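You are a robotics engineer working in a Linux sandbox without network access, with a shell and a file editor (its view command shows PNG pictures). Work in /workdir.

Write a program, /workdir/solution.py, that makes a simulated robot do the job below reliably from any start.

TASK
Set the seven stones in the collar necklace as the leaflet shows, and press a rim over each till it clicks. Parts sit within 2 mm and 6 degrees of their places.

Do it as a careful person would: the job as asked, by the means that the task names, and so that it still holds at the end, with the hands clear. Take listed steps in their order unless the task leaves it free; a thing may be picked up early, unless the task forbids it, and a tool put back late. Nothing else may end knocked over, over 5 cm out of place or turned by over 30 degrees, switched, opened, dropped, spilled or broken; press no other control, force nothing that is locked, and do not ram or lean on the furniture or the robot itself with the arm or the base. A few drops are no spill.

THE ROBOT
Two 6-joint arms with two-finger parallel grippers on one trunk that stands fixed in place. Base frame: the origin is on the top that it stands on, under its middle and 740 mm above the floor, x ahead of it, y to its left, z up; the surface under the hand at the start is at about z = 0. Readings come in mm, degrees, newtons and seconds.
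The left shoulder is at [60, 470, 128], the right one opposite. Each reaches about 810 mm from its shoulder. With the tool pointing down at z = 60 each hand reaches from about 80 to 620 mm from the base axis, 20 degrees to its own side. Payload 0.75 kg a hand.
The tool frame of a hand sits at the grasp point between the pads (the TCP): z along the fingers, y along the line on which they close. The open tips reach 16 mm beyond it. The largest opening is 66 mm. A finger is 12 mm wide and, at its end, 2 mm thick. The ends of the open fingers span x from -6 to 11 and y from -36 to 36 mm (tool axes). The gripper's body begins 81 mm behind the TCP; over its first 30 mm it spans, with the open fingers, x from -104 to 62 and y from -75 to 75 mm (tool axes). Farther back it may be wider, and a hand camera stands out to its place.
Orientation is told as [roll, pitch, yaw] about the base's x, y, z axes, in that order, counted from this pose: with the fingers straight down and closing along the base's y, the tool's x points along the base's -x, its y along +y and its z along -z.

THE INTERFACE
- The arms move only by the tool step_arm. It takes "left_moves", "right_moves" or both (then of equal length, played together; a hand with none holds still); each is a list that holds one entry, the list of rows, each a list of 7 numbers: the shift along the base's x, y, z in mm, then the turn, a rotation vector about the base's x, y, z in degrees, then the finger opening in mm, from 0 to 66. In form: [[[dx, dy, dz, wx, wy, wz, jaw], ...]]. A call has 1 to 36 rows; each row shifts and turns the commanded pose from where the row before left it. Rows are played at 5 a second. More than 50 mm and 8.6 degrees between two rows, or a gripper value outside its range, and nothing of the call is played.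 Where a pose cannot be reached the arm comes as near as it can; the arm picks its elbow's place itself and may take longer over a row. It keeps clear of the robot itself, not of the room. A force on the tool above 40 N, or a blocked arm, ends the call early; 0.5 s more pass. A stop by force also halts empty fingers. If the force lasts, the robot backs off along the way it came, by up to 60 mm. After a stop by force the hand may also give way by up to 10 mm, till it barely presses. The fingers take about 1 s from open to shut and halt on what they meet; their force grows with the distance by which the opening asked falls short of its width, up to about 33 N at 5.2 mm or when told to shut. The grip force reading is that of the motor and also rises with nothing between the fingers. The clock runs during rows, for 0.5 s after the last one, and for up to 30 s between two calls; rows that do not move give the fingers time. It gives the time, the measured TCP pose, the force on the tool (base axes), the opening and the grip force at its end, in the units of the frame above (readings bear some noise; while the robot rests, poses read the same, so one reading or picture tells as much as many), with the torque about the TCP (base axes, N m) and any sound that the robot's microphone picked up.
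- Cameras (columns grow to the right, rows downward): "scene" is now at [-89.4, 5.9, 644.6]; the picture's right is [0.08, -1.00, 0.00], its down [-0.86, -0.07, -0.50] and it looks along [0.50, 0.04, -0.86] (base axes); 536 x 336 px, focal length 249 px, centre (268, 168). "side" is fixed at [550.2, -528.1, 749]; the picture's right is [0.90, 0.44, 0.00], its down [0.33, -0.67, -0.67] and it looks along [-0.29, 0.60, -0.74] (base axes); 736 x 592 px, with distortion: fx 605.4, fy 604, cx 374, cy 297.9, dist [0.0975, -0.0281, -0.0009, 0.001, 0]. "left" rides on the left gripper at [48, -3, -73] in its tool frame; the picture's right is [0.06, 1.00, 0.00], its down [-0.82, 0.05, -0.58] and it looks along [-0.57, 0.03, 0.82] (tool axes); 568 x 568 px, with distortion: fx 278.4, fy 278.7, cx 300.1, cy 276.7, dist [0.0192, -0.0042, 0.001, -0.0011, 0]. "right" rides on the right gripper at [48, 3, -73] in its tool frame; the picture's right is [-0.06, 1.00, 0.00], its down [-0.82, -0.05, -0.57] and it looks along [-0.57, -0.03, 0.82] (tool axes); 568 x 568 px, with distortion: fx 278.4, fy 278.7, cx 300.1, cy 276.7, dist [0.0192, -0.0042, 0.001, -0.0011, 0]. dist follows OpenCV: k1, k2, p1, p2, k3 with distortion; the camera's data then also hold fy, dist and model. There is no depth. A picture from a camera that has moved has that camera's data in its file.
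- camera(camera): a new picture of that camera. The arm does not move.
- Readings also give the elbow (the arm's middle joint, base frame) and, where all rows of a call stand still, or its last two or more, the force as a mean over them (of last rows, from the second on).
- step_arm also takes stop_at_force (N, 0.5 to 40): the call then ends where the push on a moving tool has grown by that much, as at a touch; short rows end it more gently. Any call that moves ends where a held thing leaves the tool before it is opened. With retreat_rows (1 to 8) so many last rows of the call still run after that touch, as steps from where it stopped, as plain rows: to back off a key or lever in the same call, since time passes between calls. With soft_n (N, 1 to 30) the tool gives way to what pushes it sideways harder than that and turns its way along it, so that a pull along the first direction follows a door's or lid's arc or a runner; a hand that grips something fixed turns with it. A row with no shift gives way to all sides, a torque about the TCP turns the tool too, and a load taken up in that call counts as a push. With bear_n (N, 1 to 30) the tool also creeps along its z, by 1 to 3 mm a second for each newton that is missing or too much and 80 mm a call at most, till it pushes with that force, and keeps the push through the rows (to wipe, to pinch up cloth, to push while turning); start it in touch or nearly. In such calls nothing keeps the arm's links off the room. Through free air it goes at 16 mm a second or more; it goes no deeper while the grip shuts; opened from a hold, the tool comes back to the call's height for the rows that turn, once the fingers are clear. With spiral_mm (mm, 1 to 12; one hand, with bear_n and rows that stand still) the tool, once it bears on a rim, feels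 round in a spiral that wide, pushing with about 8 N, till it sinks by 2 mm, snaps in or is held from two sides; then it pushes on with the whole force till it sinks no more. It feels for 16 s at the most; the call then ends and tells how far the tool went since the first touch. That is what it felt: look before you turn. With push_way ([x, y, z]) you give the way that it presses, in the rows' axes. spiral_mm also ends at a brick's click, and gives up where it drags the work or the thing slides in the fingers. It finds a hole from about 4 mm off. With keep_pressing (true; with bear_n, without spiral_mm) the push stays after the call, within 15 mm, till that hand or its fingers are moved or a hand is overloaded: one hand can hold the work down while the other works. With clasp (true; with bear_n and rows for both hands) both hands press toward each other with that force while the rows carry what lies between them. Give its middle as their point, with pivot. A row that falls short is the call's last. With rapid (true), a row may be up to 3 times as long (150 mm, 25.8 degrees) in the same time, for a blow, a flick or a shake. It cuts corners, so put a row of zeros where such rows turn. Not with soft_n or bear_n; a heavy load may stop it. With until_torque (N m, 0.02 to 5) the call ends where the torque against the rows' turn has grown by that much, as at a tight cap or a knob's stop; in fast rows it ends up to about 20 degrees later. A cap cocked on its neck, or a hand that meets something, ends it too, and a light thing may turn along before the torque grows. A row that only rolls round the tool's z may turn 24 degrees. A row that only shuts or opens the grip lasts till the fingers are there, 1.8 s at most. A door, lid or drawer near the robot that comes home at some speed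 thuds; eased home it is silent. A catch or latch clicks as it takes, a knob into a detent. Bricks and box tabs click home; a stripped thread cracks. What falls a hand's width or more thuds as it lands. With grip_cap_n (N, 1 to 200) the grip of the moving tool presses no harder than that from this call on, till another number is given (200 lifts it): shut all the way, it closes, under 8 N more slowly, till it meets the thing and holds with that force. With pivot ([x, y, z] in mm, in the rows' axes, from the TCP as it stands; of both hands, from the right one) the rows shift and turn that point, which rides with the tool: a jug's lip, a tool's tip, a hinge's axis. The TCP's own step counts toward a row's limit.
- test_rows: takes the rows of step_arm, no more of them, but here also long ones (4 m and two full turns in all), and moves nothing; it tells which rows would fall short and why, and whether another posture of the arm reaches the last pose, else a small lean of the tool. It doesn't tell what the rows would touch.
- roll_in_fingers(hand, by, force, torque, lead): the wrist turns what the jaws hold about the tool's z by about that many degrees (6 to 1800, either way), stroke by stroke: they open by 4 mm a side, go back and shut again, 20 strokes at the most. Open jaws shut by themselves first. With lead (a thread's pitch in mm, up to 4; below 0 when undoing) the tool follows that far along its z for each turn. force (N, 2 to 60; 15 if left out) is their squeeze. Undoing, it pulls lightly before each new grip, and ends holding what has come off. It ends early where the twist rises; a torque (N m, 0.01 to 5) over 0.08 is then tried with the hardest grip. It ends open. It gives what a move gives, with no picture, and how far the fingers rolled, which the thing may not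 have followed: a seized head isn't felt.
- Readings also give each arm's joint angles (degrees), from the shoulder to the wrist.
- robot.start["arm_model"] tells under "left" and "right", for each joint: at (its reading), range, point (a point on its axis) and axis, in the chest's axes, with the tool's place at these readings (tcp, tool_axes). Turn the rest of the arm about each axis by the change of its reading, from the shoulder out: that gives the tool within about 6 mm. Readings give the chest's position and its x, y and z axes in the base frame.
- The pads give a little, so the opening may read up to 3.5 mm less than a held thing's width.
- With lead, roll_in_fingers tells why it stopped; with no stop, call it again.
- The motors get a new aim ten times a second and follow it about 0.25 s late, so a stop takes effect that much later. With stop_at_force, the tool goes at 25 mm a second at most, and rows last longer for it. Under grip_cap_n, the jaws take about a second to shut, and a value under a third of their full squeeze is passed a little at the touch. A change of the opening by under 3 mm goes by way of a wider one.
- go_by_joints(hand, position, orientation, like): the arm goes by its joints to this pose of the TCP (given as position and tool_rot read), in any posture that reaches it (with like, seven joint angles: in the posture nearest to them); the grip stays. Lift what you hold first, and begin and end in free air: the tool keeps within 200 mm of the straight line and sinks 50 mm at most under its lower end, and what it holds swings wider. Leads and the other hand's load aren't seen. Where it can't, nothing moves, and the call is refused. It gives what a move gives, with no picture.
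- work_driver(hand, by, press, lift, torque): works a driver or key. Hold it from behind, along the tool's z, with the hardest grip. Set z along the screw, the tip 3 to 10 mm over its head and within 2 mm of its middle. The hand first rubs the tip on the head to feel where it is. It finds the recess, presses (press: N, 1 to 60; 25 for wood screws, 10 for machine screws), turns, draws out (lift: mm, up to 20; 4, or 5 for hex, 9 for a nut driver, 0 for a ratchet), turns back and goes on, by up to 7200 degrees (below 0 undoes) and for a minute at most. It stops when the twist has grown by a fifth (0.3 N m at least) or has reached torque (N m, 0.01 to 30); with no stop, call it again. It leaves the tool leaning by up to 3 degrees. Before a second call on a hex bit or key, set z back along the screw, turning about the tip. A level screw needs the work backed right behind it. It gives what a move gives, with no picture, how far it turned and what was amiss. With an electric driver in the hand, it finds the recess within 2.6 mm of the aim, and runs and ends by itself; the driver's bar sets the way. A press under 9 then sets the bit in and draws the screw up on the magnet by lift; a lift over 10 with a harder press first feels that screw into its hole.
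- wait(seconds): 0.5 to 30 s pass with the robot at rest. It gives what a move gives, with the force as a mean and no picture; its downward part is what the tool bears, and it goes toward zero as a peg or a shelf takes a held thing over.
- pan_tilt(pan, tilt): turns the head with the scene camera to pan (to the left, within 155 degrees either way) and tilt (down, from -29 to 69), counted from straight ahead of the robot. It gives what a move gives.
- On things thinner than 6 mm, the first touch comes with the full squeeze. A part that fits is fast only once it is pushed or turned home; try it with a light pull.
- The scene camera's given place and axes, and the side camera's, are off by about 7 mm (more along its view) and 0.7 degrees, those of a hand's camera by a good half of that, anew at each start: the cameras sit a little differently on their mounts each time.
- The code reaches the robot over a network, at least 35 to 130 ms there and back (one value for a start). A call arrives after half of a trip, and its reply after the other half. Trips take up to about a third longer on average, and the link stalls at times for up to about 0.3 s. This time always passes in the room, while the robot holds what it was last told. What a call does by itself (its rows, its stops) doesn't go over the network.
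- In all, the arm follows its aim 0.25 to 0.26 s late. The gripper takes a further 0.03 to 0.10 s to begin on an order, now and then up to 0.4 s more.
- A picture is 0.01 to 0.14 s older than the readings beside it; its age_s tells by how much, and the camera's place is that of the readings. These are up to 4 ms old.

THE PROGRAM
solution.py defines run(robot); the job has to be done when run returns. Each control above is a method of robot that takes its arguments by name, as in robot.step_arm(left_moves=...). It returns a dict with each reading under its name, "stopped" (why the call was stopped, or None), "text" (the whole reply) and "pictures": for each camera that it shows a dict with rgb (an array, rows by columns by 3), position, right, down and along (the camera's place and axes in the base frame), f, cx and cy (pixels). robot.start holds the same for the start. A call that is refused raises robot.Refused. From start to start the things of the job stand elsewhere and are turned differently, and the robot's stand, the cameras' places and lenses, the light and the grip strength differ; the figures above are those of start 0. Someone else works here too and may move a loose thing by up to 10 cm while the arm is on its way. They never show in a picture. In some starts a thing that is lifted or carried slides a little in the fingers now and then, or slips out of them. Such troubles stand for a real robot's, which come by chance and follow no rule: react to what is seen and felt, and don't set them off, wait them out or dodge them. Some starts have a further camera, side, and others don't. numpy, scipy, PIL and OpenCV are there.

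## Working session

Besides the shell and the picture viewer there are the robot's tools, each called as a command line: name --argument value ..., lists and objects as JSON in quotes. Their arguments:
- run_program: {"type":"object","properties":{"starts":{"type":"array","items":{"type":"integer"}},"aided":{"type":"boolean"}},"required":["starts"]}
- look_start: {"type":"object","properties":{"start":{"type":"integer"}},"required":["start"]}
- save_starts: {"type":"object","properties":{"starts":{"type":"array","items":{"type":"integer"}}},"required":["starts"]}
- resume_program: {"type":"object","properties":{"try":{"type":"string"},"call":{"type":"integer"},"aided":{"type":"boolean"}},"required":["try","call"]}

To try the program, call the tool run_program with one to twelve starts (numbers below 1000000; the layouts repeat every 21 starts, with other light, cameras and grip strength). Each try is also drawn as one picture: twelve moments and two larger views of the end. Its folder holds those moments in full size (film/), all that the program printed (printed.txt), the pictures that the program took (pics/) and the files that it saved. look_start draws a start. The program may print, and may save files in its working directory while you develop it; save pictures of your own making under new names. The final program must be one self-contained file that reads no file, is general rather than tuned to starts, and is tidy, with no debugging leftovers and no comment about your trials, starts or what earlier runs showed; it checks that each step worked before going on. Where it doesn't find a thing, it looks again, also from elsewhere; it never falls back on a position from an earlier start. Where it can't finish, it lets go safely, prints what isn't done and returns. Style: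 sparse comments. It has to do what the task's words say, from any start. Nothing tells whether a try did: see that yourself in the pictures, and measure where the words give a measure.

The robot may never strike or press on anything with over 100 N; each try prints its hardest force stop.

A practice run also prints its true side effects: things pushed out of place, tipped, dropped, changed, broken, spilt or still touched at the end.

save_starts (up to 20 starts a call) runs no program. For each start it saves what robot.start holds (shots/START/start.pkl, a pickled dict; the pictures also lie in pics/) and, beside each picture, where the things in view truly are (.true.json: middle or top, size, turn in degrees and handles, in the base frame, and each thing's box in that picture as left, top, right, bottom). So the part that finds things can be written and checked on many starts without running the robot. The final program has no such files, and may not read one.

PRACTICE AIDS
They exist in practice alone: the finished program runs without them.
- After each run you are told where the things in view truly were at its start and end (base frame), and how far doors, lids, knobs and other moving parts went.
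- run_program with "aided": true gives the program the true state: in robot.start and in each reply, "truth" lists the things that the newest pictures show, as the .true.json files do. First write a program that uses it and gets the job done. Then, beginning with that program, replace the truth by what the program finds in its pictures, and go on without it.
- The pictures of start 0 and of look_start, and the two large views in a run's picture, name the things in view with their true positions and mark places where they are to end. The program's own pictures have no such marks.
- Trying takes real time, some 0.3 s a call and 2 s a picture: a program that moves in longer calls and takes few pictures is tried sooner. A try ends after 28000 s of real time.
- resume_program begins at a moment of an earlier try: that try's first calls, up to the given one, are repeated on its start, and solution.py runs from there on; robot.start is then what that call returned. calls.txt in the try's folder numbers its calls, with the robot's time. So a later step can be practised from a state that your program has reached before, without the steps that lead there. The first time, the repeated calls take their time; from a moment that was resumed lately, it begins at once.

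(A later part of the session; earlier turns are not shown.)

View /workdir/pics/v.png

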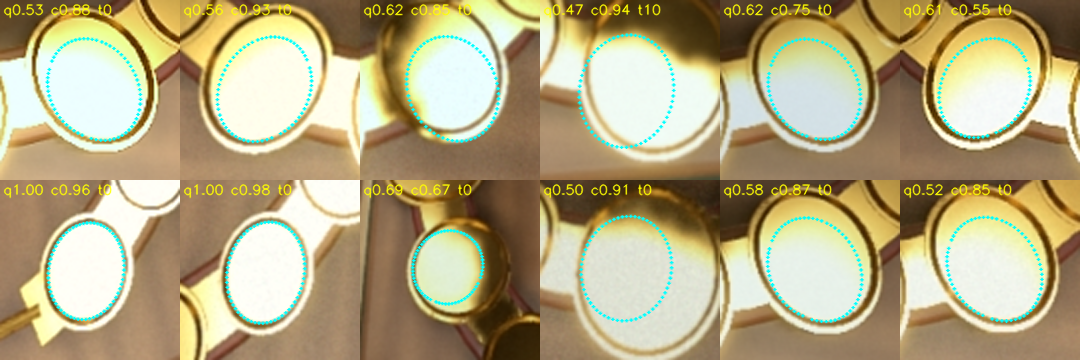

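```bash
cd /workdir; ls; wc -l src/*.py; cat src/a_geo.py src/b_edge.py
```

```text
P.json
P.pkl
__pycache__
a1.py
a2.py
a3.py
a4.py
a5.py
a6.py
a7.py
ba.py
ba2.py
collar.pkl
dev.py
e2.py
e3.py
e4.py
f1.py
f2.py
f3.py
inhand.pkl
kin.py
lessons.pkl
lib.py
mk.sh
mont.py
pics
plot.py
runs
seqs.pkl
shots
solution.py
src
src_v1
start0
starts.pkl
t1.py
t10.py
t11.py
t12.py
t13.py
t2.py
t20.py
t21.py
t22.py
t23.py
t24.py
t25.py
t26.py
t27.py
t28.py
t29.py
t3.py
t30.py
t31.py
t32.py
t33.py
t4.py
t40.py
t41.py
t42.py
t43.py
t44.py
t45.py
t46.py
t47.py
t5.py
t6.py
t7.py
t8.py
t9.py
tab.py
x1.py
x2.py
x3.py
  152 src/a_geo.py
  235 src/b_edge.py
  193 src/c_bench.py
  368 src/d_hand.py
  259 src/e_job.py
  104 src/z_dev.py
 1311 total
"""Sets the seven stones of the collar necklace and presses a rim over each.

Every hand picture is matched to a model of the work board. That tells where the
fingertips truly are, and the soft arms are steered by it. Lengths are in mm, in
the work frame: base axes turned with the board, origin on the table under the block.
"""
import copy
import re
from collections import Counter

import cv2
import numpy as np
from scipy.linalg import block_diag
from scipy.ndimage import gaussian_filter1d
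from scipy.spatial.transform import Rotation

DEG = np.pi / 180
UP = np.array([0., 0., 1.])
DOWN = np.diag([-1., 1., -1.])

# Boxes: x from, x to, y from, y to, top.
BOARD = (-105, 185, -300, 300, 8)
MAT = (-101, 181, -296, 296, 8)
BLOCK = (-95, 95, -107.5, 107.5, 32.5)
RAILS = [(x - 6.25, x + 6.25, *ys, 16.2) for x in (-35, 55) for ys in ((120.3, 291.7), (-291.7, -120.3))]
LEAFLET_FOOT = 205

COLLAR_MIDDLE = np.array([12., 0.])
CUP_ANGLES = np.array([66.5, 46.5, 25, 0, -25, -46.5, -66.5]) * DEG
CUPS = COLLAR_MIDDLE + 86 * np.c_[-np.cos(CUP_ANGLES), np.sin(CUP_ANGLES)]
PLATE, RIM_SEAT, CUP_FLOOR, CUP_WALL = 36.9, 37.3, 37.8, 40.36
RIM_LIP = 4.1

STONES = ['lapis', 'moonstone', 'carnelian', 'turquoise', 'carnelian', 'moonstone', 'lapis']
RIMS = ['small rim', 'small rim', 'medium rim', 'large rim', 'medium rim', 'small rim', 'small rim']
LEAFLET_ORDER = [(i, kinds[i]) for kinds in (STONES, RIMS) for i in (3, 2, 4, 1, 5, 0, 6)]
RADIUS = {'turquoise': 15, 'carnelian': 12.5, 'moonstone': 10, 'lapis': 10,
          'large rim': 18, 'medium rim': 15.5, 'small rim': 13}
HEIGHT = {'turquoise': 12, 'carnelian': 12, 'moonstone': 11, 'lapis': 11,
          'large rim': 8, 'medium rim': 8, 'small rim': 8}

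CARRY = 66
REACH = 555
LEVEL = 3 * DEG
LOOKOUTS = [(-70, 200, 0), (-70, 60, 0), (40, 160, -150), (-10, 300, 50), (60, 330, -80)]
STIFFNESS = np.array([460, 233, 460, 500, 500, 500]) * 1e3


def turn(v):
    return cv2.Rodrigues(np.asarray(v, float))[0]


def turn_of(R):
    return Rotation.from_matrix(R).as_rotvec()


def norm(v):
    return np.linalg.norm(v, axis=-1)


def soft(x):
    return 1 / (1 + np.exp(-np.clip(x, -30, 30)))


def is_rim(kind):
    return kind in RIMS


def inside(box, p, margin=0):
    x, y = p[..., 0], p[..., 1]
    return (x > box[0] - margin) & (x < box[1] + margin) & (y > box[2] - margin) & (y < box[3] + margin)


def ground(p):
    """Height of the surface under the places p."""
    z = np.zeros(np.shape(p)[:-1])
    for box in (BOARD, *RAILS, BLOCK):
        z = np.where(inside(box, p), box[4], z)
    return z


def profile(kind):
    """Radius and height along the side of a part."""
    r, h = RADIUS[kind], HEIGHT[kind]
    if is_rim(kind):
        return np.array([[r - .4, 0], [r - .8, h - 1.5], [r - .9, h]])
    a = np.linspace(0, np.pi / 2, 10)
    return np.r_[[[r - .5, 0]], np.c_[(r + .1) * np.cos(a) ** 2, 4 + (h - 5) * np.sin(a)]]


class View:
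    """A picture with its camera."""

    def __init__(self, picture):
        self.rgb = picture['rgb'].astype(np.float32)
        self.f = np.array([picture['f'], picture.get('fy', picture['f'])])
        self.centre = np.array([picture['cx'], picture['cy']])
        self.dist = np.array(picture.get('dist', np.zeros(5)), float)
        self.p = np.array(picture['position'], float)
        self.R = Rotation.from_matrix(np.c_[picture['right'], picture['down'], picture['along']]).as_matrix()
        self.free = np.ones(self.rgb.shape[:2], np.uint8)

    def placed(self, p, R):
        view = copy.copy(self)
        view.p, view.R = p, R
        return view

    def distort(self, u):
        x, y = u[..., 0], u[..., 1]
        k1, k2, p1, p2, k3 = self.dist
        r = np.minimum(x * x + y * y, 3)
        g = 1 + r * (k1 + r * (k2 + r * k3))
        return np.stack([x * g + 2 * p1 * x * y + p2 * (r + 2 * x * x),
                         y * g + 2 * p2 * x * y + p1 * (r + 2 * y * y)], -1)

    def project(self, X):
        X = (X - self.p) @ self.R
        u = np.clip(X[..., :2] / np.maximum(X[..., 2:], 1e-3), -8, 8)
        return self.distort(u) * self.f + self.centre

    def on_plane(self, uv, z):
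        u = goal = (uv - self.centre) / self.f
        for _ in range(6):
            u = u + goal - self.distort(u)
        ray = np.concatenate([u, np.ones_like(u[..., :1])], -1) @ self.R.T
        return self.p + ray * ((z - self.p[2]) / ray[..., 2])[..., None]

    def sees(self, uv, border=5):
        rows, columns = self.free.shape
        u, v = np.round(uv[..., 0]).astype(int), np.round(uv[..., 1]).astype(int)
        within = (u >= border) & (u < columns - border) & (v >= border) & (v < rows - border)
        return within & (self.free[np.clip(v, 0, rows - 1), np.clip(u, 0, columns - 1)] > 0)

    def without(self, solids):
        """The same view with the pixels of these convex point sets ruled out."""
        view = copy.copy(self)
        view.free = self.free.copy()
        for X in solids:
            if ((X - self.p) @ self.R[:, 2]).min() > 5:
                hull = cv2.convexHull(np.round(self.project(X)).astype(np.int32))
                cv2.fillConvexPoly(view.free, hull, 0)
                cv2.polylines(view.free, [hull], True, 0, 5)
        return view


def sample(image, uv):
    flat = uv.reshape(-1, 2).astype(np.float32)
    grid = np.pad(flat, ((0, -len(flat) % 256), (0, 0))).reshape(-1, 256, 2)
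    values = cv2.remap(image, grid, None, cv2.INTER_LINEAR, borderMode=cv2.BORDER_REPLICATE)
    return values.reshape(-1, *image.shape[2:])[:len(flat)].reshape(uv.shape[:-1] + image.shape[2:])


# An edge set is (points, tangents, outward directions, looks).

def join(edge_sets):
    return tuple(np.concatenate(column) for column in zip(*edge_sets))


def subset(edges, keep):
    return tuple(column[keep] for column in edges)


def line_edges(a, b, outward, count, look):
    a, b = np.array(a, float), np.array(b, float)
    along = (np.arange(count)[:, None] + .5) / count
    return (a + along * (b - a), np.tile((b - a) / norm(b - a), (count, 1)),
            np.tile(outward, (count, 1)), np.full(count, look))


def box_edges(box, eye, rounding=0., sign=1):
    """Where a box meets the green mat, seen from the eye."""
    sets = []
    for axis in (0, 1):
        lo, hi = box[2 - 2 * axis] + 2 + rounding, box[3 - 2 * axis] - 2 - rounding
        for side, level in zip((-1, 1), box[2 * axis:2 * axis + 2]):
            ahead = side * (eye[axis] - level)
            z = MAT[4] if ahead > 0 else box[4]
            slant = np.arctan2(abs(ahead), eye[2] - z)
            a, outward = np.zeros(3), np.zeros(3)
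            a[axis] = level - side * rounding * (1 - np.cos(slant))
            a[2] = z + np.sign(ahead) * rounding * (1 - np.sin(slant))
            b = a.copy()
            a[1 - axis], b[1 - axis], outward[axis] = lo, hi, side * sign
            sets.append(line_edges(a, b, outward, max(3, int((hi - lo) / 4.5)), 'mat'))
    return join(sets)


def compass(count):
    a = np.arange(count) * 2 * np.pi / count
    return np.c_[np.cos(a), np.sin(a), 0 * a]


def round_edges(side, eye, look, count, hole=False):
    """The outline of a round thing with this side profile about the z axis, or of a hole in it."""
    out = compass(count)
    to_eye = eye - out * side[0, 0] - UP * side[:, 1].mean()
    extent = side[:, 0] - ((out * to_eye).sum(1) / to_eye[:, 2])[:, None] * side[:, 1]
    corner = side[extent.argmin(1) if hole else extent.argmax(1)]
    return out * corner[:, :1] + UP * corner[:, 1:], np.cross(UP, out), -out if hole else out, np.full(count, look)


def finger_edges(opening):
    """The outline of both fingertips, in tool axes from the middle between them."""
    sets = []
    for side in (1, -1):
        for a, b, outward, count in (((-12.9, 2.1, -22), (-5.3, 0, -1), (-1, -1, 0), 14),
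                                     ((-4.2, -.1, 0), (4.2, -.1, 0), (0, -1, 0), 8),
                                     ((5.3, 2.82, -2), (9.3, 11.45, -22), (1, 0, 0), 14)):
            a, b = ((np.add(p, (0, opening / 2, 0))) * (1, side, 1) for p in (a, b))
            sets.append(line_edges(a, b, np.multiply(outward, (1, side, 1)), count, 'finger'))
    return join(sets)


def finger_solids(opening):
    corners = np.array([(-4.9, -.1, 0), (4.9, -.1, 0), (4.9, 2, 0), (-28, 6.5, -64), (-28, 30, -64),
                        (17, 6.5, -60), (18, 28, -60)]) + (0, opening / 2, 0)
    return [corners, corners * (1, -1, 1)]


def gripper_points(opening):
    """Points on the open fingers and at the lower corners of the gripper's body."""
    fingers = [(x, side * (opening / 2 + y), -h) for h in (0, 3, 7, 12, 18, 26, 36) for side in (1, -1)
               for x in (-5 - .36 * h, 0, 5 + .2 * h) for y in (0, 2 + .43 * h)]
    return np.array(fingers + [(x, y, -95) for x in (-104, 62) for y in (-75, 75)] + [(70, 0, -65)])


def chroma(c):
    """Red and blue against green, as logarithms."""
    c = np.log(c + 6)
    return c[..., 0] - c[..., 1], c[..., 2] - c[..., 1]


def glare(c):
    return soft((c.min(-1) - 180) / 10)


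def likeness(kind, c):
    red, blue = chroma(c)
    if kind == 'carnelian':
        return soft((red - .62) / .08)
    if kind == 'lapis':
        return soft((blue - .3) / .08) * soft((.05 - red) / .05)
    if kind == 'turquoise':
        return soft((-red - .5) / .06) * soft((blue + .2) / .04)
    if kind == 'moonstone':
        return soft((.13 - abs(red)) / .03) * soft((blue + .18) / .03) * soft((c.min(-1) - 85) / 10)
    return np.maximum(soft((-blue - .47) / .04), glare(c))


def tint(kind, c):
    """A measure of colour that is higher on this kind of stone than on what lies round it."""
    red, blue = chroma(c)
    return {'carnelian': red, 'lapis': blue, 'turquoise': blue / 2 - red,
            'moonstone': blue / 2 + np.log(c[..., 2] + 6) / 2}[kind]


def edge_likeness(look, deep, a, b):
    """How well the colours deep inside, just inside (a) and outside (b) suit an edge with this look."""
    (red_a, blue_a), (red_b, blue_b) = chroma(a), chroma(b)
    if look == 'mat':
        return soft((-red_b - .06) / .03) * soft((red_a - .08) / .03)
    if look == 'gold':
        return np.maximum(soft((blue_b - blue_a - .12) / .05), glare(a) * soft(((a - b).sum(-1) - 60) / 15))
    if look == 'floor':
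        return soft((red_b - red_a - .024) / .016) * soft((-blue_b - .5) / .1 + 4 * glare(a))
    if look == 'finger':
        return soft((b.max(-1) - a.max(-1) - 15) / 5) * soft((110 - a.max(-1)) / 10)
    inner = np.maximum(tint(look, deep), tint(look, a))
    return soft((inner - tint(look, b) - .15) / .05) * soft((.75 - likeness(look, b)) / .1)


def edge_candidates(view, uv, normal, looks, span):
    """The best few edges along each normal: their offsets in pixels and their merit."""
    t = np.arange(-span - 4, span + 4.01, .5)
    across = np.c_[-normal[:, 1], normal[:, 0]][:, None]
    at = uv[:, None] + normal[:, None] * t[:, None]
    colours = sum(sample(view.rgb, at + s * across) for s in (-1.2, 0, 1.2)) / 3
    step = 2 * norm(gaussian_filter1d(colours, 1.4, axis=1, order=1))[:, 8:-8]
    colours = gaussian_filter1d(colours, 1., axis=1)
    deep, a, b = colours[:, :-16], colours[:, 4:-12], colours[:, 12:-4]
    contrast = step / (norm(a + b) / 2 + 25)
    peak = np.zeros(step.shape, bool)
    peak[:, 1:-1] = (step[:, 1:-1] > step[:, :-2]) & (step[:, 1:-1] >= step[:, 2:])
    peak &= (contrast > .015) & view.sees(at[:, 8:-8], 2)
    merit = np.zeros(step.shape)
    for look in set(looks):
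        these = peak & (looks == look)[:, None]
        merit[these] = edge_likeness(look, deep[these], a[these], b[these])
    merit *= contrast / (contrast + .03)
    shift = np.zeros(step.shape)
    bend = np.maximum(2 * step[:, 1:-1] - step[:, 2:] - step[:, :-2], 1e-6)
    shift[:, 1:-1] = np.clip(.25 * (step[:, 2:] - step[:, :-2]) / bend, -.5, .5)
    best = np.argsort(-merit, axis=1)[:, :4]
    return np.take_along_axis(t[8:-8] + shift, best, 1), np.take_along_axis(merit, best, 1)


class Match:
    """Fits edges to a picture. Each unknown moves the points along one of the modes (points, 3, unknowns)."""

    def __init__(self, view, edges, spread, modes=np.eye(3)):
        self.modes = np.broadcast_to(modes, (len(edges[0]), 3, len(spread)))
        self.shift = np.zeros(len(spread))
        self.knowledge = np.zeros_like(spread)
        self.weights = np.zeros(0)
        self.hits = self.share = 0
        prior = np.linalg.inv(spread)
        for stage in range(3):
            uv, normal, J, looks = self.linearise(view, edges)
            if len(uv) < 8:
                self.hits = self.share = 0
                return
            blur = np.sqrt(np.percentile(((J @ spread) * J).sum(1), 80))
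            span = (int(np.clip(3 * blur + 3, 4, 60)), int(np.clip(blur, 4, 12)), 3)[stage]
            self.offsets, self.merit = edge_candidates(view, uv, normal, looks, span)
            self.offsets += (J @ self.shift)[:, None]
            if stage == 0:
                tries = np.random.default_rng(0).normal(size=(800, len(spread))) @ np.linalg.cholesky(spread).T
                tries[0] = 0
                width = max(1.2, blur * (.3 if len(spread) > 3 else .15))
                tries = tries[np.argsort(-self.score(tries, J, prior, width))[:4]]
                widths = np.geomspace(width, max(1., blur / 12), 10)
            else:
                tries = [self.shift]
                widths = np.r_[np.geomspace(span / 3, .7, 6), .7, .7]
            tries = np.array([self.settle(d, J, prior, widths) for d in tries])
            self.shift = tries[self.score(tries, J, prior, widths[-1]).argmax()]
        self.uv, self.looks = uv, looks
        self.knowledge = J.T @ (J * self.weights[:, None])
        self.hits = int((self.weights > .4).sum())
        self.share = self.hits / len(uv)

    def linearise(self, view, edges):
        X = edges[0] + self.modes @ self.shift
        uv = view.project(X)
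        X, uv, modes, tangent, outward, looks = subset((X, uv, self.modes, *edges[1:]), view.sees(uv))
        slopes = np.stack([view.project(X + e * .01) - uv for e in np.eye(3)], -1) * 100
        along = np.einsum('nij,nj->ni', slopes, tangent)
        normal = np.c_[along[:, 1], -along[:, 0]] / (norm(along)[:, None] + 1e-9)
        J = np.einsum('ni,nij->nj', normal, slopes)
        sign = np.sign((J * outward).sum(1))[:, None]
        return uv, normal * sign, np.einsum('ni,nik->nk', J * sign, modes), looks

    def nearness(self, expected, width):
        return self.merit * np.exp(-.5 * ((self.offsets - expected[..., None]) / width) ** 2)

    def score(self, tries, J, prior, width):
        fit = np.log1p(5 * self.nearness(tries @ J.T, width).sum(-1)).sum(-1)
        return fit - .5 * ((tries @ prior) * tries).sum(1)

    def settle(self, d, J, prior, widths):
        for width in widths:
            w = self.nearness(J @ d, width)
            w /= w.sum(1, keepdims=True) + .15
            self.weights = w.sum(1)
            d = np.linalg.solve(J.T @ (J * self.weights[:, None]) + prior * 2 * width ** 2,
                                J.T @ (w * self.offsets).sum(1))
        return d


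def turning_modes(X, centre, axes):
    return np.stack([np.cross(axis, X - centre) for axis in axes], -1)


def locate_board(view):
    """Place and yaw of the board in the base frame, from its green mat; with the share of it that was seen."""
    cell = 4.
    xs, ys = np.arange(-100, 800, cell), np.arange(-650, 650, cell)
    uv = view.project(np.stack([*np.meshgrid(xs, ys, indexing='ij'), np.full((len(xs), len(ys)), MAT[4])], -1))
    colours = sample(view.rgb, uv)
    red, blue = chroma(colours)
    green = soft((-red - .06) / .04) * soft((-blue + .02) / .04)
    evidence = ((1.3 * green - .3 * soft((colours.max(-1) - 80) / 10) * (1 - green)) * view.sees(uv, 1))
    span = np.arange(-360, 360.1, cell)
    grid = np.stack(np.meshgrid(span, span, indexing='ij'), -1)
    padded = np.pad(evidence, len(span) // 2).astype(np.float32)
    best = (-np.inf, None, None)
    for yaw in np.arange(-30, 30.1, 1.5) * DEG:
        p = grid @ turn(UP * yaw)[:2, :2]
        pattern = np.where(inside(MAT, p), 1., np.where(inside(MAT, p, 40), -1., 0.))
        pattern[inside(BLOCK, p)] = -1
        scores = cv2.matchTemplate(padded, pattern.astype(np.float32), cv2.TM_CCORR) / (pattern > 0).sum()
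        i, j = np.unravel_index(scores.argmax(), scores.shape)
        if scores[i, j] > best[0]:
            best = (scores[i, j], np.array([xs[i], ys[j], 0.]), yaw)
    return best
```

```bash
cd /workdir; cat src/c_bench.py src/d_hand.py
```

```text
class Part:
    """A stone or a rim, given by the middle of its foot and its axes."""

    def __init__(self, kind, foot, axes=np.eye(3)):
        self.kind, self.foot, self.axes = kind, np.array(foot, float), axes
        self.radius = RADIUS[kind]
        self.tilt = np.arccos(min(1, axes[2, 2]))

    def placed(self, X):
        return X @ self.axes.T + self.foot

    def solid(self):
        side = profile(self.kind)
        return self.placed((compass(16)[:, None] * side[:, :1] + UP * side[:, 1:]).reshape(-1, 3))

    def edges(self, eye):
        eye, h = (eye - self.foot) @ self.axes, HEIGHT[self.kind]
        if is_rim(self.kind):
            side = profile(self.kind)
            outline = round_edges(side, eye, 'gold', 48)
            edges = join([subset(outline, outline[0][:, 2] < h / 2), round_edges(side[1:], eye, 'gold', 48),
                          round_edges(np.array([[self.radius - RIM_LIP, h]]), eye, 'gold', 48, True)])
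        else:
            edges = round_edges(profile(self.kind), eye, self.kind, 64)
        return self.placed(edges[0]), edges[1] @ self.axes.T, edges[2] @ self.axes.T, edges[3]

    def colour_fit(self, view):
        """How well the picture's colours on its top suit its kind."""
        r, h = self.radius, HEIGHT[self.kind]
        rings = [(r - 2.5, h)] if is_rim(self.kind) else [(r * .25, h - 1.5), (r * .55, h - 3)]
        uv = view.project(self.placed(np.concatenate([compass(24) * radius + UP * z for radius, z in rings])))
        uv = uv[view.sees(uv)]
        return likeness(self.kind, sample(view.rgb, uv)).mean() if len(uv) > 10 else 0

    def fitted(self, view, spread):
        """The part shifted level to where the picture shows it, and the share of its outline that was seen."""
        match = Match(view, self.edges(view.p), np.eye(2) * spread ** 2, np.eye(3)[:, :2])
        return Part(self.kind, self.foot + (*match.shift, 0), self.axes), match.share * (match.hits >= 14)


class Bench:
    """What is known of the board: where the block has slid to, what the cups hold, and the loose parts."""

    def __init__(self):
        self.block = np.zeros(3)
        self.block_spread = np.zeros((3, 3))
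        self.filled = [0] * len(CUPS)
        self.loose = []
        self.touch_block()

    def to_do(self):
        return [(i, kind) for i, kind in LEAFLET_ORDER if self.filled[i] <= is_rim(kind)]

    def known(self, kind):
        return [part for part in self.loose if part.kind == kind]

    def lacks(self, kind):
        return len(self.known(kind)) < sum(wanted == kind for _, wanted in self.to_do())

    def touch_block(self, by=1):
        self.block_spread = self.block_spread + np.diag([by, by, by * .5 * DEG]) ** 2

    def block_pose(self):
        return np.r_[self.block[:2], 0], turn(UP * self.block[2])

    def seat(self, i, kind):
        p, R = self.block_pose()
        return R @ np.r_[CUPS[i], RIM_SEAT if is_rim(kind) else CUP_FLOOR] + p

    def height(self, places, ignored=None):
        """Height of what lies under these places."""
        p, R = self.block_pose()
        xy = places[..., :2]
        on_block = (xy - p[:2]) @ R[:2, :2]
        z = np.clip(4 * (xy[..., 0] - LEAFLET_FOOT), 0, 250)
        for box in (BOARD, *RAILS):
            z = np.where(inside(box, xy), box[4], z)
        z = np.where(inside(BLOCK, on_block), BLOCK[4], z)
        z = np.where((abs(norm(on_block - COLLAR_MIDDLE) - 86) < 7) & (on_block[..., 0] < 0), PLATE, z)
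        for cup, stone, filled in zip(CUPS, STONES, self.filled):
            out = norm(on_block - cup) - RADIUS[stone]
            z = np.where(out < 2.7, RIM_SEAT + 8 if filled == 2 else PLATE, z)
            z = np.where(out < 1.2, np.maximum(z, CUP_WALL), z)
            z = np.where(out < .4, CUP_FLOOR + (np.clip(4 - out, 0, 11) if filled else 0), z)
        for part in self.loose:
            if part is not ignored:
                z = np.where(norm(xy - part.foot[:2]) < part.radius, part.foot[2] + HEIGHT[part.kind], z)
        return z

    def resting(self, kind, place, ignored=None):
        """The part as it would lie at this place: flat, or leaning on an edge."""
        radii = np.linspace(.98 if is_rim(kind) else .05, 1, 10) * (RADIUS[kind] - 1.8)
        under = (compass(40)[:, None] * radii[:, None]).reshape(-1, 3)
        slopes = (np.linspace(0, .7, 29)[:, None, None] * compass(16)).reshape(-1, 3)
        lifts = (self.height(under + place, ignored) - slopes @ under.T).max(1)
        best = np.argmin(lifts + .5 * norm(slopes))
        slope = norm(slopes[best])
        lean = np.cross(slopes[best], UP) * np.arctan(slope) / (slope + 1e-9)
        return Part(kind, [*place[:2], lifts[best]], turn(lean))

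    def room(self, tips, R, opening, ignored=None):
        """How far (up to 5 mm) the gripper could shift sideways from this pose without touching anything."""
        margins = np.arange(6)
        probes = (gripper_points(opening) @ R.T + tips)[:, None, None] + margins[:, None, None] * compass(8)
        touched = (self.height(probes, ignored) > probes[..., 2] - .3).any((0, 2))
        return margins[touched].min(initial=6) - 1

    def collar_edges(self, eye):
        sets = [box_edges(BLOCK, eye, 3.5)]
        for cup, stone, rim, filled in zip(CUPS, STONES, RIMS, self.filled):
            r, foot = RADIUS[stone], np.r_[cup, 0]
            side = [[r + 2.72, PLATE], [r + 1.14, CUP_WALL]]
            if filled == 2:
                side = np.r_[side, profile(rim) + (0, RIM_SEAT)]
            flange = round_edges(np.array(side), eye - foot, 'gold', 40)
            radial = np.r_[cup - COLLAR_MIDDLE, 0] / 86
            rounds = [subset(flange, abs(flange[2] @ radial) > 10.2 / (r + 3))]
            if filled == 0:
                wall = np.array([[r + .27, CUP_FLOOR], [r + .4, CUP_WALL - .3]])
                X, tangent, inward, looks = round_edges(wall, eye - foot, 'floor', 40, True)
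                rounds.append((X, tangent, -inward, looks))
            sets += [(X + foot, *rest) for X, *rest in rounds]
        return join(sets)

    def landmarks(self, eye):
        """The edges of board and block, and how they move with the camera (6 modes) and the block (3)."""
        on_mat = join([box_edges(MAT, eye, sign=-1)] + [box_edges(rail, eye) for rail in RAILS])
        X = on_mat[0]
        hidden = np.zeros(len(X), bool)
        for z in (19, 25, BLOCK[4]):
            hidden |= inside(BLOCK, X + (eye - X) * ((z - X[:, 2]) / (eye[2] - X[:, 2]))[:, None], 1)
        p, R = self.block_pose()
        X, tangent, outward, looks = self.collar_edges((eye - p) @ R)
        edges = join([(X @ R.T + p, tangent @ R.T, outward @ R.T, looks), subset(on_mat, ~hidden)])
        modes = np.zeros((len(edges[0]), 3, 9))
        modes[:, :, :3] = np.eye(3)
        modes[:, :, 3:6] = turning_modes(edges[0], eye, np.eye(3))
        modes[:len(X), :2, 6:8] = np.eye(2)
        modes[:len(X), :, 8:] = turning_modes(edges[0][:len(X)], p, [UP])
        return edges, modes

    def measure(self, view, kind, place, spread, ignored=None):
        """Fits a part of this kind that lies near the place. Gives it with the quality of the fit."""
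        for doubt in (spread, 1.):
            part, share = self.resting(kind, place, ignored).fitted(view, doubt)
            place = part.foot
        return part, share * min(1, 2 * part.colour_fit(view))

    def shows_stone(self, view, i, tolerance):
        stone = Part(STONES[i], self.seat(i, STONES[i]))
        seen, share = stone.fitted(view, 1.)
        return share > .35 and norm(seen.foot - stone.foot) < tolerance

    def spots(self, view):
        """Places whose colours look like some kind of part."""
        cell = 2.
        xs, ys = np.arange(-300, LEAFLET_FOOT - 5, cell), view.p[1] + np.arange(-360, 360, cell)
        grid = np.stack([*np.meshgrid(xs, ys, indexing='ij'), np.zeros((len(xs), len(ys)))], -1)
        radii = norm(np.stack(np.mgrid[-15:16, -15:16], -1)) * cell
        likes = {kind: (likeness(kind, view.rgb) * view.free).astype(np.float32) for kind in RADIUS}
        for level in (0, MAT[4], RAILS[0][4], BLOCK[4]):
            points = grid + UP * (level + 6)
            uv = view.project(points)
            usable = view.sees(uv) & (norm(points - view.p) < 1.9 * (view.p[2] - level))
            near_level = cv2.dilate(np.uint8(ground(grid) == level), np.ones((5, 5))) > 0
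            for kind, r in RADIUS.items():
                body = (radii < r - .5) & (radii > (r - 4.5 if is_rim(kind) else -1))
                around = (abs(radii - r - 6) < 2.5) | (radii < (r - 7 if is_rim(kind) else 0))
                kernel = np.float32(body / body.sum() - around / around.sum())
                score = cv2.filter2D(sample(likes[kind], uv) * usable, -1, kernel)
                peaks = (score > .25) & (score == cv2.dilate(score, np.ones((9, 9)))) & near_level
                for i, j in np.argwhere(peaks):
                    yield kind, grid[i, j]

    def near_cup(self, kind, place, taken_only):
        """Whether a place is at one of the cups, whose glints and set parts look like loose parts."""
        return any(norm((self.seat(i, kind) - place)[:2]) < (12 * (filled > is_rim(kind)) if taken_only else 20)
                   for i, filled in enumerate(self.filled))

    def survey(self, view, on_collar=False):
        """Notes the loose parts that the picture shows."""
        known, self.loose = self.loose, []
        fits = [self.measure(view, kind, place, 3.) for kind, place in self.spots(view)
                if not self.near_cup(kind, place, on_collar)]
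        found = [part for part, quality in sorted(fits, key=lambda fit: -fit[1])
                 if quality > .45 and not self.near_cup(part.kind, part.foot, on_collar)]
        for part in found + known:
            if all(norm(part.foot[:2] - other.foot[:2]) > 14 for other in self.loose):
                self.loose.append(part)


class Trouble(Exception):
    """A step did not work."""


class Chain:
    """An arm's kinematics as its motors tell them, in the base frame."""
    JOINTS = [0, 1, 3, 4, 5, 6]

    def __init__(self, start, name):
        model = start['arm_model'][name]
        chest, axes = np.array(start['chest position']), np.array(start['chest axes'])
        self.rest = np.array(model['at'])[self.JOINTS] * DEG
        self.points = np.array(model['point'])[self.JOINTS] @ axes + chest
        self.axes = np.array(model['axis'])[self.JOINTS] @ axes
        self.axes /= norm(self.axes)[:, None]
        self.tcp = np.array(model['tcp']) @ axes + chest
        self.tool = Rotation.from_matrix((np.array(model['tool_axes']) @ axes).T).as_matrix()

    def pose(self, q):
        """Position, orientation and Jacobian of the tool."""
        R, t, axes, points = np.eye(3), np.zeros(3), np.zeros((6, 3)), np.zeros((6, 3))
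        for i, (axis, point, angle) in enumerate(zip(self.axes, self.points, q - self.rest)):
            axes[i], points[i] = R @ axis, R @ point + t
            step = turn(axis * angle)
            t, R = R @ (point - step @ point) + t, R @ step
        p = R @ self.tcp + t
        return p, R @ self.tool, np.r_[np.cross(axes, p - points).T, axes.T]


def solve(pose, p, R, q):
    """Joint angles near q at which the function pose gives p and R, or None."""
    for _ in range(40):
        now_p, now_R, J = pose(q)
        step = np.linalg.lstsq(J, np.r_[p - now_p, turn_of(R @ now_R.T)], rcond=None)[0]
        q = q + step * min(1, .25 / (abs(step).max() + 1e-12))
        if abs(step).max() < 2e-5:
            return q
    return None


def upright(yaw):
    return turn(UP * yaw) @ DOWN


class Friction:
    """Learns by how much each motor's aim has to lead its joint."""
    # Unknowns: dead bands, sag of the joints, sag of the shoulder by reach, offset of the commanded pose.
    BANDS = np.array([.11, 1.12, .37, .08, .17, .09]) * DEG
    TYPICAL = np.r_[BANDS, np.array([0, -1.57, -.27, 0, -.06, 0, 1.31, -2.45]) * DEG, 0, 0, -8, 0, 0, 0]
    DOUBT = np.r_[.07 * BANDS + .02 * DEG, np.array([.06, .25, .12, .04, .1, .08, .2, .35]) * DEG,
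                  2, 2, 4, DEG, DEG, .2 * DEG]
    SCATTER = np.array([.03, .1, .04, .09, .09, .11]) * DEG
    COMMAND, COMMAND_SHIFT = slice(14, 20), slice(14, 17)

    def __init__(self, chain, q):
        self.chain = chain
        self.values, self.spread = self.TYPICAL.copy(), np.diag(self.DOUBT ** 2)
        self.update(self.terms(q, 0), -self.lead(q), np.diag(self.BANDS / 2 + .1 * DEG) ** 2)

    def terms(self, q, way):
        _, R, J = self.chain.pose(q)
        sag, inverse = np.zeros((6, 2)), np.linalg.inv(J)
        sag[1] = J[2, 1:3] / 300
        return np.c_[np.eye(6) * way, np.eye(6), sag, inverse[:, :3], inverse[:, 3:] @ R]

    def lead(self, q, way=0):
        return self.terms(q, way) @ self.values

    def update(self, terms, misses, noise):
        link = self.spread @ terms.T
        surprise = misses @ np.linalg.solve(terms @ link + noise, misses)
        gain = link @ np.linalg.inv((terms @ link + noise) * max(1, surprise / 20))
        self.values += gain @ misses
        self.spread -= gain @ link.T

    def learn(self, start, goal, way, q):
        self.spread[self.COMMAND_SHIFT, self.COMMAND_SHIFT] += np.eye(3) * .15 ** 2
        moved = (abs(way) > .9) | (abs(q - start) > .08 * DEG)
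        terms = self.terms(goal, way)[moved]
        jitter = .55 * terms[:, self.COMMAND_SHIFT]
        self.update(terms, (goal - q)[moved], np.diag(self.SCATTER[moved] ** 2) + jitter @ jitter.T)

    def command_reset(self):
        self.values[self.COMMAND] = self.spread[self.COMMAND] = self.spread[:, self.COMMAND] = 0
        self.spread[6:12, 6:12] += np.diag(self.DOUBT[6:12] ** 2)
        self.spread[self.COMMAND, self.COMMAND] = np.diag(self.DOUBT[self.COMMAND] / 3) ** 2


class Hand:
    """One arm. It learns from its camera where its fingertips truly are."""
    TIPS = np.array([4.2, 0, 14.3])
    # Unknowns: joint offsets, sag, local joint errors, tip shift and turn, board shift and turn.
    LOCAL = slice(12, 18)
    DOUBT = np.r_[np.full(6, 1.5 * DEG), np.full(6, .8 * DEG), np.full(6, .1 * DEG),
                  [4, 4, 4], np.full(3, .5 * DEG), [10, 10, 3], .2 * DEG, .2 * DEG, 1.5 * DEG]

    def __init__(self, robot, name, origin, yaw):
        self.robot, self.name, self.side = robot, name, 1 if name == 'left' else -1
        self.origin, self.axes = origin, turn(UP * yaw)
        self.chain = Chain(robot.start, name)
        p, R = self.tool_reading(robot.start)
        view = View(robot.start['pictures'][name])
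        self.lens, self.lens_axes = R.T @ (view.p - p), R.T @ view.R
        self.lens_from_tips = self.lens - self.TIPS
        self.gain = np.ones(3, np.float32)
        self.q = solve(self.chain.pose, p, R, self.chain.rest)
        self.aim = self.q.copy()
        self.friction = Friction(self.chain, self.q)
        self.lesson = None
        self.opening = self.jaw = robot.start[name + '_opening']
        self.errors = np.zeros(len(self.DOUBT))
        self.spread = np.diag(self.DOUBT ** 2)
        self.reading, self.reading_bias = p, np.zeros(3)
        self.held, self.clicked = None, False

    def tool_reading(self, reply):
        R = Rotation.from_euler('xyz', reply[self.name + '_tool_rot'], degrees=True).as_matrix() @ DOWN
        return np.array(reply[self.name + '_position'], float), R

    def pose(self, q, errors=None):
        """Where the fingertips truly are at these motor angles, with the Jacobian."""
        e = self.errors if errors is None else errors
        lever = self.chain.pose(q)[2][2] / 500
        p, R, J = self.chain.pose(q + e[:6] + e[6:12] * lever + e[self.LOCAL])
        reach = R @ (self.TIPS + e[18:21])
        to_work = turn(e[27:]) @ self.axes.T
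        J = np.r_[to_work @ (J[:3] + np.cross(J[3:].T, reach).T), to_work @ J[3:]]
        return to_work @ (p + reach - self.origin) + e[24:27], to_work @ R @ turn(e[21:24]), J

    @property
    def tips(self):
        return self.pose(self.q)[0]

    @property
    def tool(self):
        return self.pose(self.q)[1]

    @property
    def yaw(self):
        forward, middle = -self.tool[:, 0], -40 * DEG * self.side
        return (np.arctan2(forward[1], forward[0]) - middle + np.pi) % (2 * np.pi) - np.pi + middle

    @property
    def anchored(self):
        """Whether it holds a rim that has clicked home, and so has to stay where it is."""
        return self.held is not None and self.clicked

    def distance(self, place):
        """How far out from the shoulder a place lies."""
        return norm((self.axes @ place + self.origin - self.chain.points[0])[:2])

    def load(self):
        """The held part, where it is now."""
        p, R, _ = self.pose(self.q)
        return Part(self.held.kind, R @ self.held.foot + p, R @ self.held.axes)

    def hold(self, part):
        p, R, _ = self.pose(self.q)
        self.held, self.clicked = Part(part.kind, R.T @ (part.foot - p), R.T @ part.axes), False
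        self.held.foot[1] = 0

    def moved_to(self, q):
        kept = np.exp(-norm(q - self.q) / (12 * DEG))
        self.errors[self.LOCAL] *= kept
        self.spread[self.LOCAL] *= kept
        self.spread[:, self.LOCAL] *= kept
        self.spread[self.LOCAL, self.LOCAL] += np.diag(self.DOUBT[self.LOCAL] ** 2 * (1.1 - kept ** 2))
        self.q = q

    def learn(self):
        if self.lesson:
            self.friction.learn(*self.lesson, self.q)
        self.lesson = None

    def listen(self, reply):
        for sound in re.findall(r'\b(snap|pop)\b', reply['text']):
            self.clicked = sound == 'snap'
        return reply

    def play(self, aims, jaws=None):
        """Sends the motors through these joint aims, one a row."""
        self.learn()
        rows = []
        p, R, _ = self.chain.pose(self.aim)
        for i, aim in enumerate(aims):
            next_p, next_R, _ = self.chain.pose(aim)
            shift, twist = next_p - p, turn_of(next_R @ R.T) / DEG
            pieces = int(max(norm(shift) / 48, norm(twist) / 8.4)) + 1
            self.jaw = self.jaw if jaws is None else float(np.clip(jaws[i], 0, 66))
            rows += [[*(shift / pieces).tolist(), *(twist / pieces).tolist(), self.jaw]] * pieces
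            p, R = next_p, next_R
        self.aim = aims[-1]
        for first in range(0, len(rows), 36):
            reply = self.listen(self.robot.step_arm(**{self.name + '_moves': [rows[first:first + 36]]}))
            self.opening = reply[self.name + '_opening']
            self.reading, R = self.tool_reading(reply)
            self.moved_to(solve(self.chain.pose, self.reading - self.reading_bias, R, self.q))
            stopped = reply['stopped'] or 'commanded pose is now' in reply['text']
            if stopped:
                self.aim = self.q.copy()
                self.friction.command_reset()
            if self.held and (self.opening < 2 * self.held.radius - 5 or 'left the tool' in reply['text']):
                kind, self.held = self.held.kind, self.held if self.clicked else None
                raise Trouble(f'the {kind} slipped out of the fingers')
            if stopped:
                raise Trouble(f'the {self.name} arm was stopped: {reply["stopped"]}')

    def follow(self, path, jaw=None, learn=True):
        """Leads each joint along the path by its friction, then lets it rest in the middle of its dead band."""
        if self.anchored:
            return
        self.learn()
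        start, way, aims = self.q, np.zeros(6), []
        for q, step in zip(path, np.diff([start, *path], axis=0)):
            way = np.clip(way + step / (.02 * DEG), -1, 1)
            aims.append(q + self.friction.lead(q, way))
        aims += [aims[-1]] * 3 + [path[-1] + self.friction.lead(path[-1])]
        self.play(aims, None if jaw is None else [jaw] * len(aims))
        self.lesson = (start, path[-1], way) if learn else None

    def go(self, *legs, jaw=None):
        """Moves upright along straight legs, each given as its end place and yaw."""
        path, q = [], self.q
        p0, yaw0 = self.tips, self.yaw
        lean = turn_of(self.tool @ upright(yaw0).T)
        for p1, yaw1 in legs:
            length = norm(p1 - p0)
            count = int(max(length / 24, abs(yaw1 - yaw0) / (5.2 * DEG), np.sqrt(length) / 1.5)) + 1
            for s in (1 - np.cos(np.arange(1, count + 1) / count * np.pi)) / 2:
                q = solve(self.pose, p0 + s * (p1 - p0), turn(lean * (1 - s)) @ upright(yaw0 + s * (yaw1 - yaw0)), q)
                if q is None:
                    raise Trouble(f'the {self.name} hand cannot reach {np.round(p1)}')
                path.append(q)
            p0, yaw0, lean = p1, yaw1, np.zeros(3)
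        self.follow(path, jaw)

    def travel(self, place, yaw, jaw=None):
        """Goes up, across and down to a place."""
        tips, legs = self.tips, []
        if tips[2] < CARRY - 3:
            legs.append((np.r_[tips[:2], CARRY], self.yaw))
        legs.append((np.r_[place[:2], max(place[2], CARRY)], yaw))
        if place[2] < CARRY:
            legs.append((place, yaw))
        self.go(*legs, jaw=jaw)

    def nudge(self, place, learn=True):
        """A short, exact move by shoulder and wrist alone, which leans the hand a little."""
        p, _, J = self.pose(self.q)
        step = np.zeros(6)
        step[[1, 3, 4]] = np.linalg.solve(J[:3, [1, 3, 4]], place - p)
        step[abs(step) < .03 * DEG] = 0
        count = int(norm(place - p) / 2) + 1
        self.follow([self.q + step * (i + 1) / count for i in range(count)], learn=learn)

    def settle(self, place, across, height, along=UP):
        """Brings the fingertips within these tolerances of a line through a place, and of its height."""
        for slack in np.linspace(1, 3, 10):
            miss = place - self.tips
            aside, level = miss - along * miss[2], abs(miss[2]) < height * slack
            if self.anchored or level and norm(aside) < across * slack:
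                return
            if norm(aside) > 3 or norm(self.tool[:2, 2]) > 1.6 * DEG:
                self.go((place, self.yaw))
            else:
                self.nudge(self.tips + aside if level else place)
        raise Trouble(f'the {self.name} hand does not settle')

    def glide(self):
        """The fingertips' way for each mm of height when the shoulder moves alone."""
        way = self.pose(self.q)[2][:3, 1]
        return way / way[2]

    def lower(self, height):
        """Sets the held part down at this height by the shoulder alone, which keeps to its line."""
        for _ in range(3):
            self.nudge(self.tips + self.glide() * (height - .8 - self.load().foot[2]), learn=False)
            if self.load().foot[2] < height + (4 if is_rim(self.held.kind) else 1.5):
                return

    def press(self, force):
        """Pushes straight down with about this force, then eases off."""
        levers = -self.pose(self.q)[2][2]
        lead = self.friction.lead(self.q, np.sign(levers) * (abs(levers) > 100))
        aim = self.q + lead + levers * force / STIFFNESS
        self.play([(self.aim + aim) / 2] + [aim] * 3)
        self.play([self.q + self.friction.lead(self.q)] * 2)

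    def grip(self, *jaws):
        self.play([self.aim] * len(jaws), jaws)

    def release(self):
        width, self.held = self.opening, None
        self.grip(width - .5, width + 2.5, width + 5.5, width + 8, width + 8)

    def camera_pose(self, errors=None):
        p, R, _ = self.pose(self.q, errors)
        return p + R @ self.lens_from_tips, R @ self.lens_axes

    def picture(self):
        """A new picture, placed where the camera is believed to be, with the fingers ruled out."""
        view = View(self.listen(self.robot.camera(camera=self.name))['pictures'][self.name])
        view.rgb *= self.gain
        R = view.R @ self.lens_axes.T
        p = view.p - R @ self.lens
        self.reading_bias += np.clip(.5 * (self.reading - p - self.reading_bias), -.5, .5)
        self.moved_to(solve(self.chain.pose, p, R, self.q))
        p, R, _ = self.pose(self.q)
        return view.placed(*self.camera_pose()).without(s @ R.T + p for s in finger_solids(self.opening))

    def locate(self, view, bench):
        """Corrects the believed poses of hand and block by a picture. Tells whether it matched."""
        p, R = self.camera_pose()
        slopes = []
        for change in np.diag(self.DOUBT * 1e-3):
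            next_p, next_R = self.camera_pose(self.errors + change)
            slopes.append(np.r_[p - next_p, turn_of(R @ next_R.T)] / change.max())
        link = self.spread @ np.array(slopes)
        spread = np.array(slopes).T @ link
        gain = link @ np.linalg.inv(spread)
        if self.held:
            view = view.without([self.load().solid()])
        errors, block = self.errors.copy(), bench.block
        for width in (2., .1):
            view = view.placed(*self.camera_pose(errors))
            edges, modes = bench.landmarks(view.p)
            doubt = block_diag(spread * width + np.diag(np.repeat([.3, .1 * DEG], 3)) ** 2, bench.block_spread)
            match = Match(view, edges, doubt, modes)
            if match.hits < 25 or match.share < .22:
                bench.block = block
                return False
            errors += gain @ match.shift[:6]
            bench.block = bench.block + match.shift[6:]
            if norm(match.shift[:3]) < 3 and norm(match.shift[3:6]) < DEG:
                break
        after = np.linalg.inv(np.linalg.inv(block_diag(spread, bench.block_spread)) + match.knowledge / 2)
        self.errors, bench.block_spread = errors, after[6:, 6:]
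        self.spread = self.spread - gain @ (spread - after[:6, :6]) @ gain.T
        return True

    def balance_colours(self, view):
        x, y = np.meshgrid(np.linspace(-90, 170, 40), np.linspace(-285, 285, 80))
        p = np.stack([x, y, np.full(x.shape, MAT[4])], -1)
        uv = view.project(p[(ground(p) == MAT[4]) & ~inside(BLOCK, p, 25)])
        red, blue = chroma(sample(view.rgb, uv[view.sees(uv)]))
        if len(red) > 50:
            self.gain *= np.exp([-.26 - np.median(red), 0, -.24 - np.median(blue)]).astype(np.float32)

    def find_fingers(self):
        """Measures where the camera sits on the gripper, from the fingertips at two openings."""
        found, lens, spread = [], self.lens_from_tips, 4.5
        for jaw in (48, 22):
            self.grip(*[jaw] * 5)
            view = self.picture().placed(lens, self.lens_axes)
            view.free[:] = 1
            for _ in range(2):
                match = Match(view, finger_edges(self.opening), np.eye(3) * spread ** 2)
                view.p, spread = view.p - match.shift, 1.
            if match.share < .6:
                return False
            lens = view.p
            found.append(lens)
        if norm(found[0] - found[1]) > 1.2:
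            return False
        lens = .7 * found[0] + .3 * found[1]
        self.errors[18:21] -= lens - self.lens_from_tips
        self.lens_from_tips = lens
        return True
```

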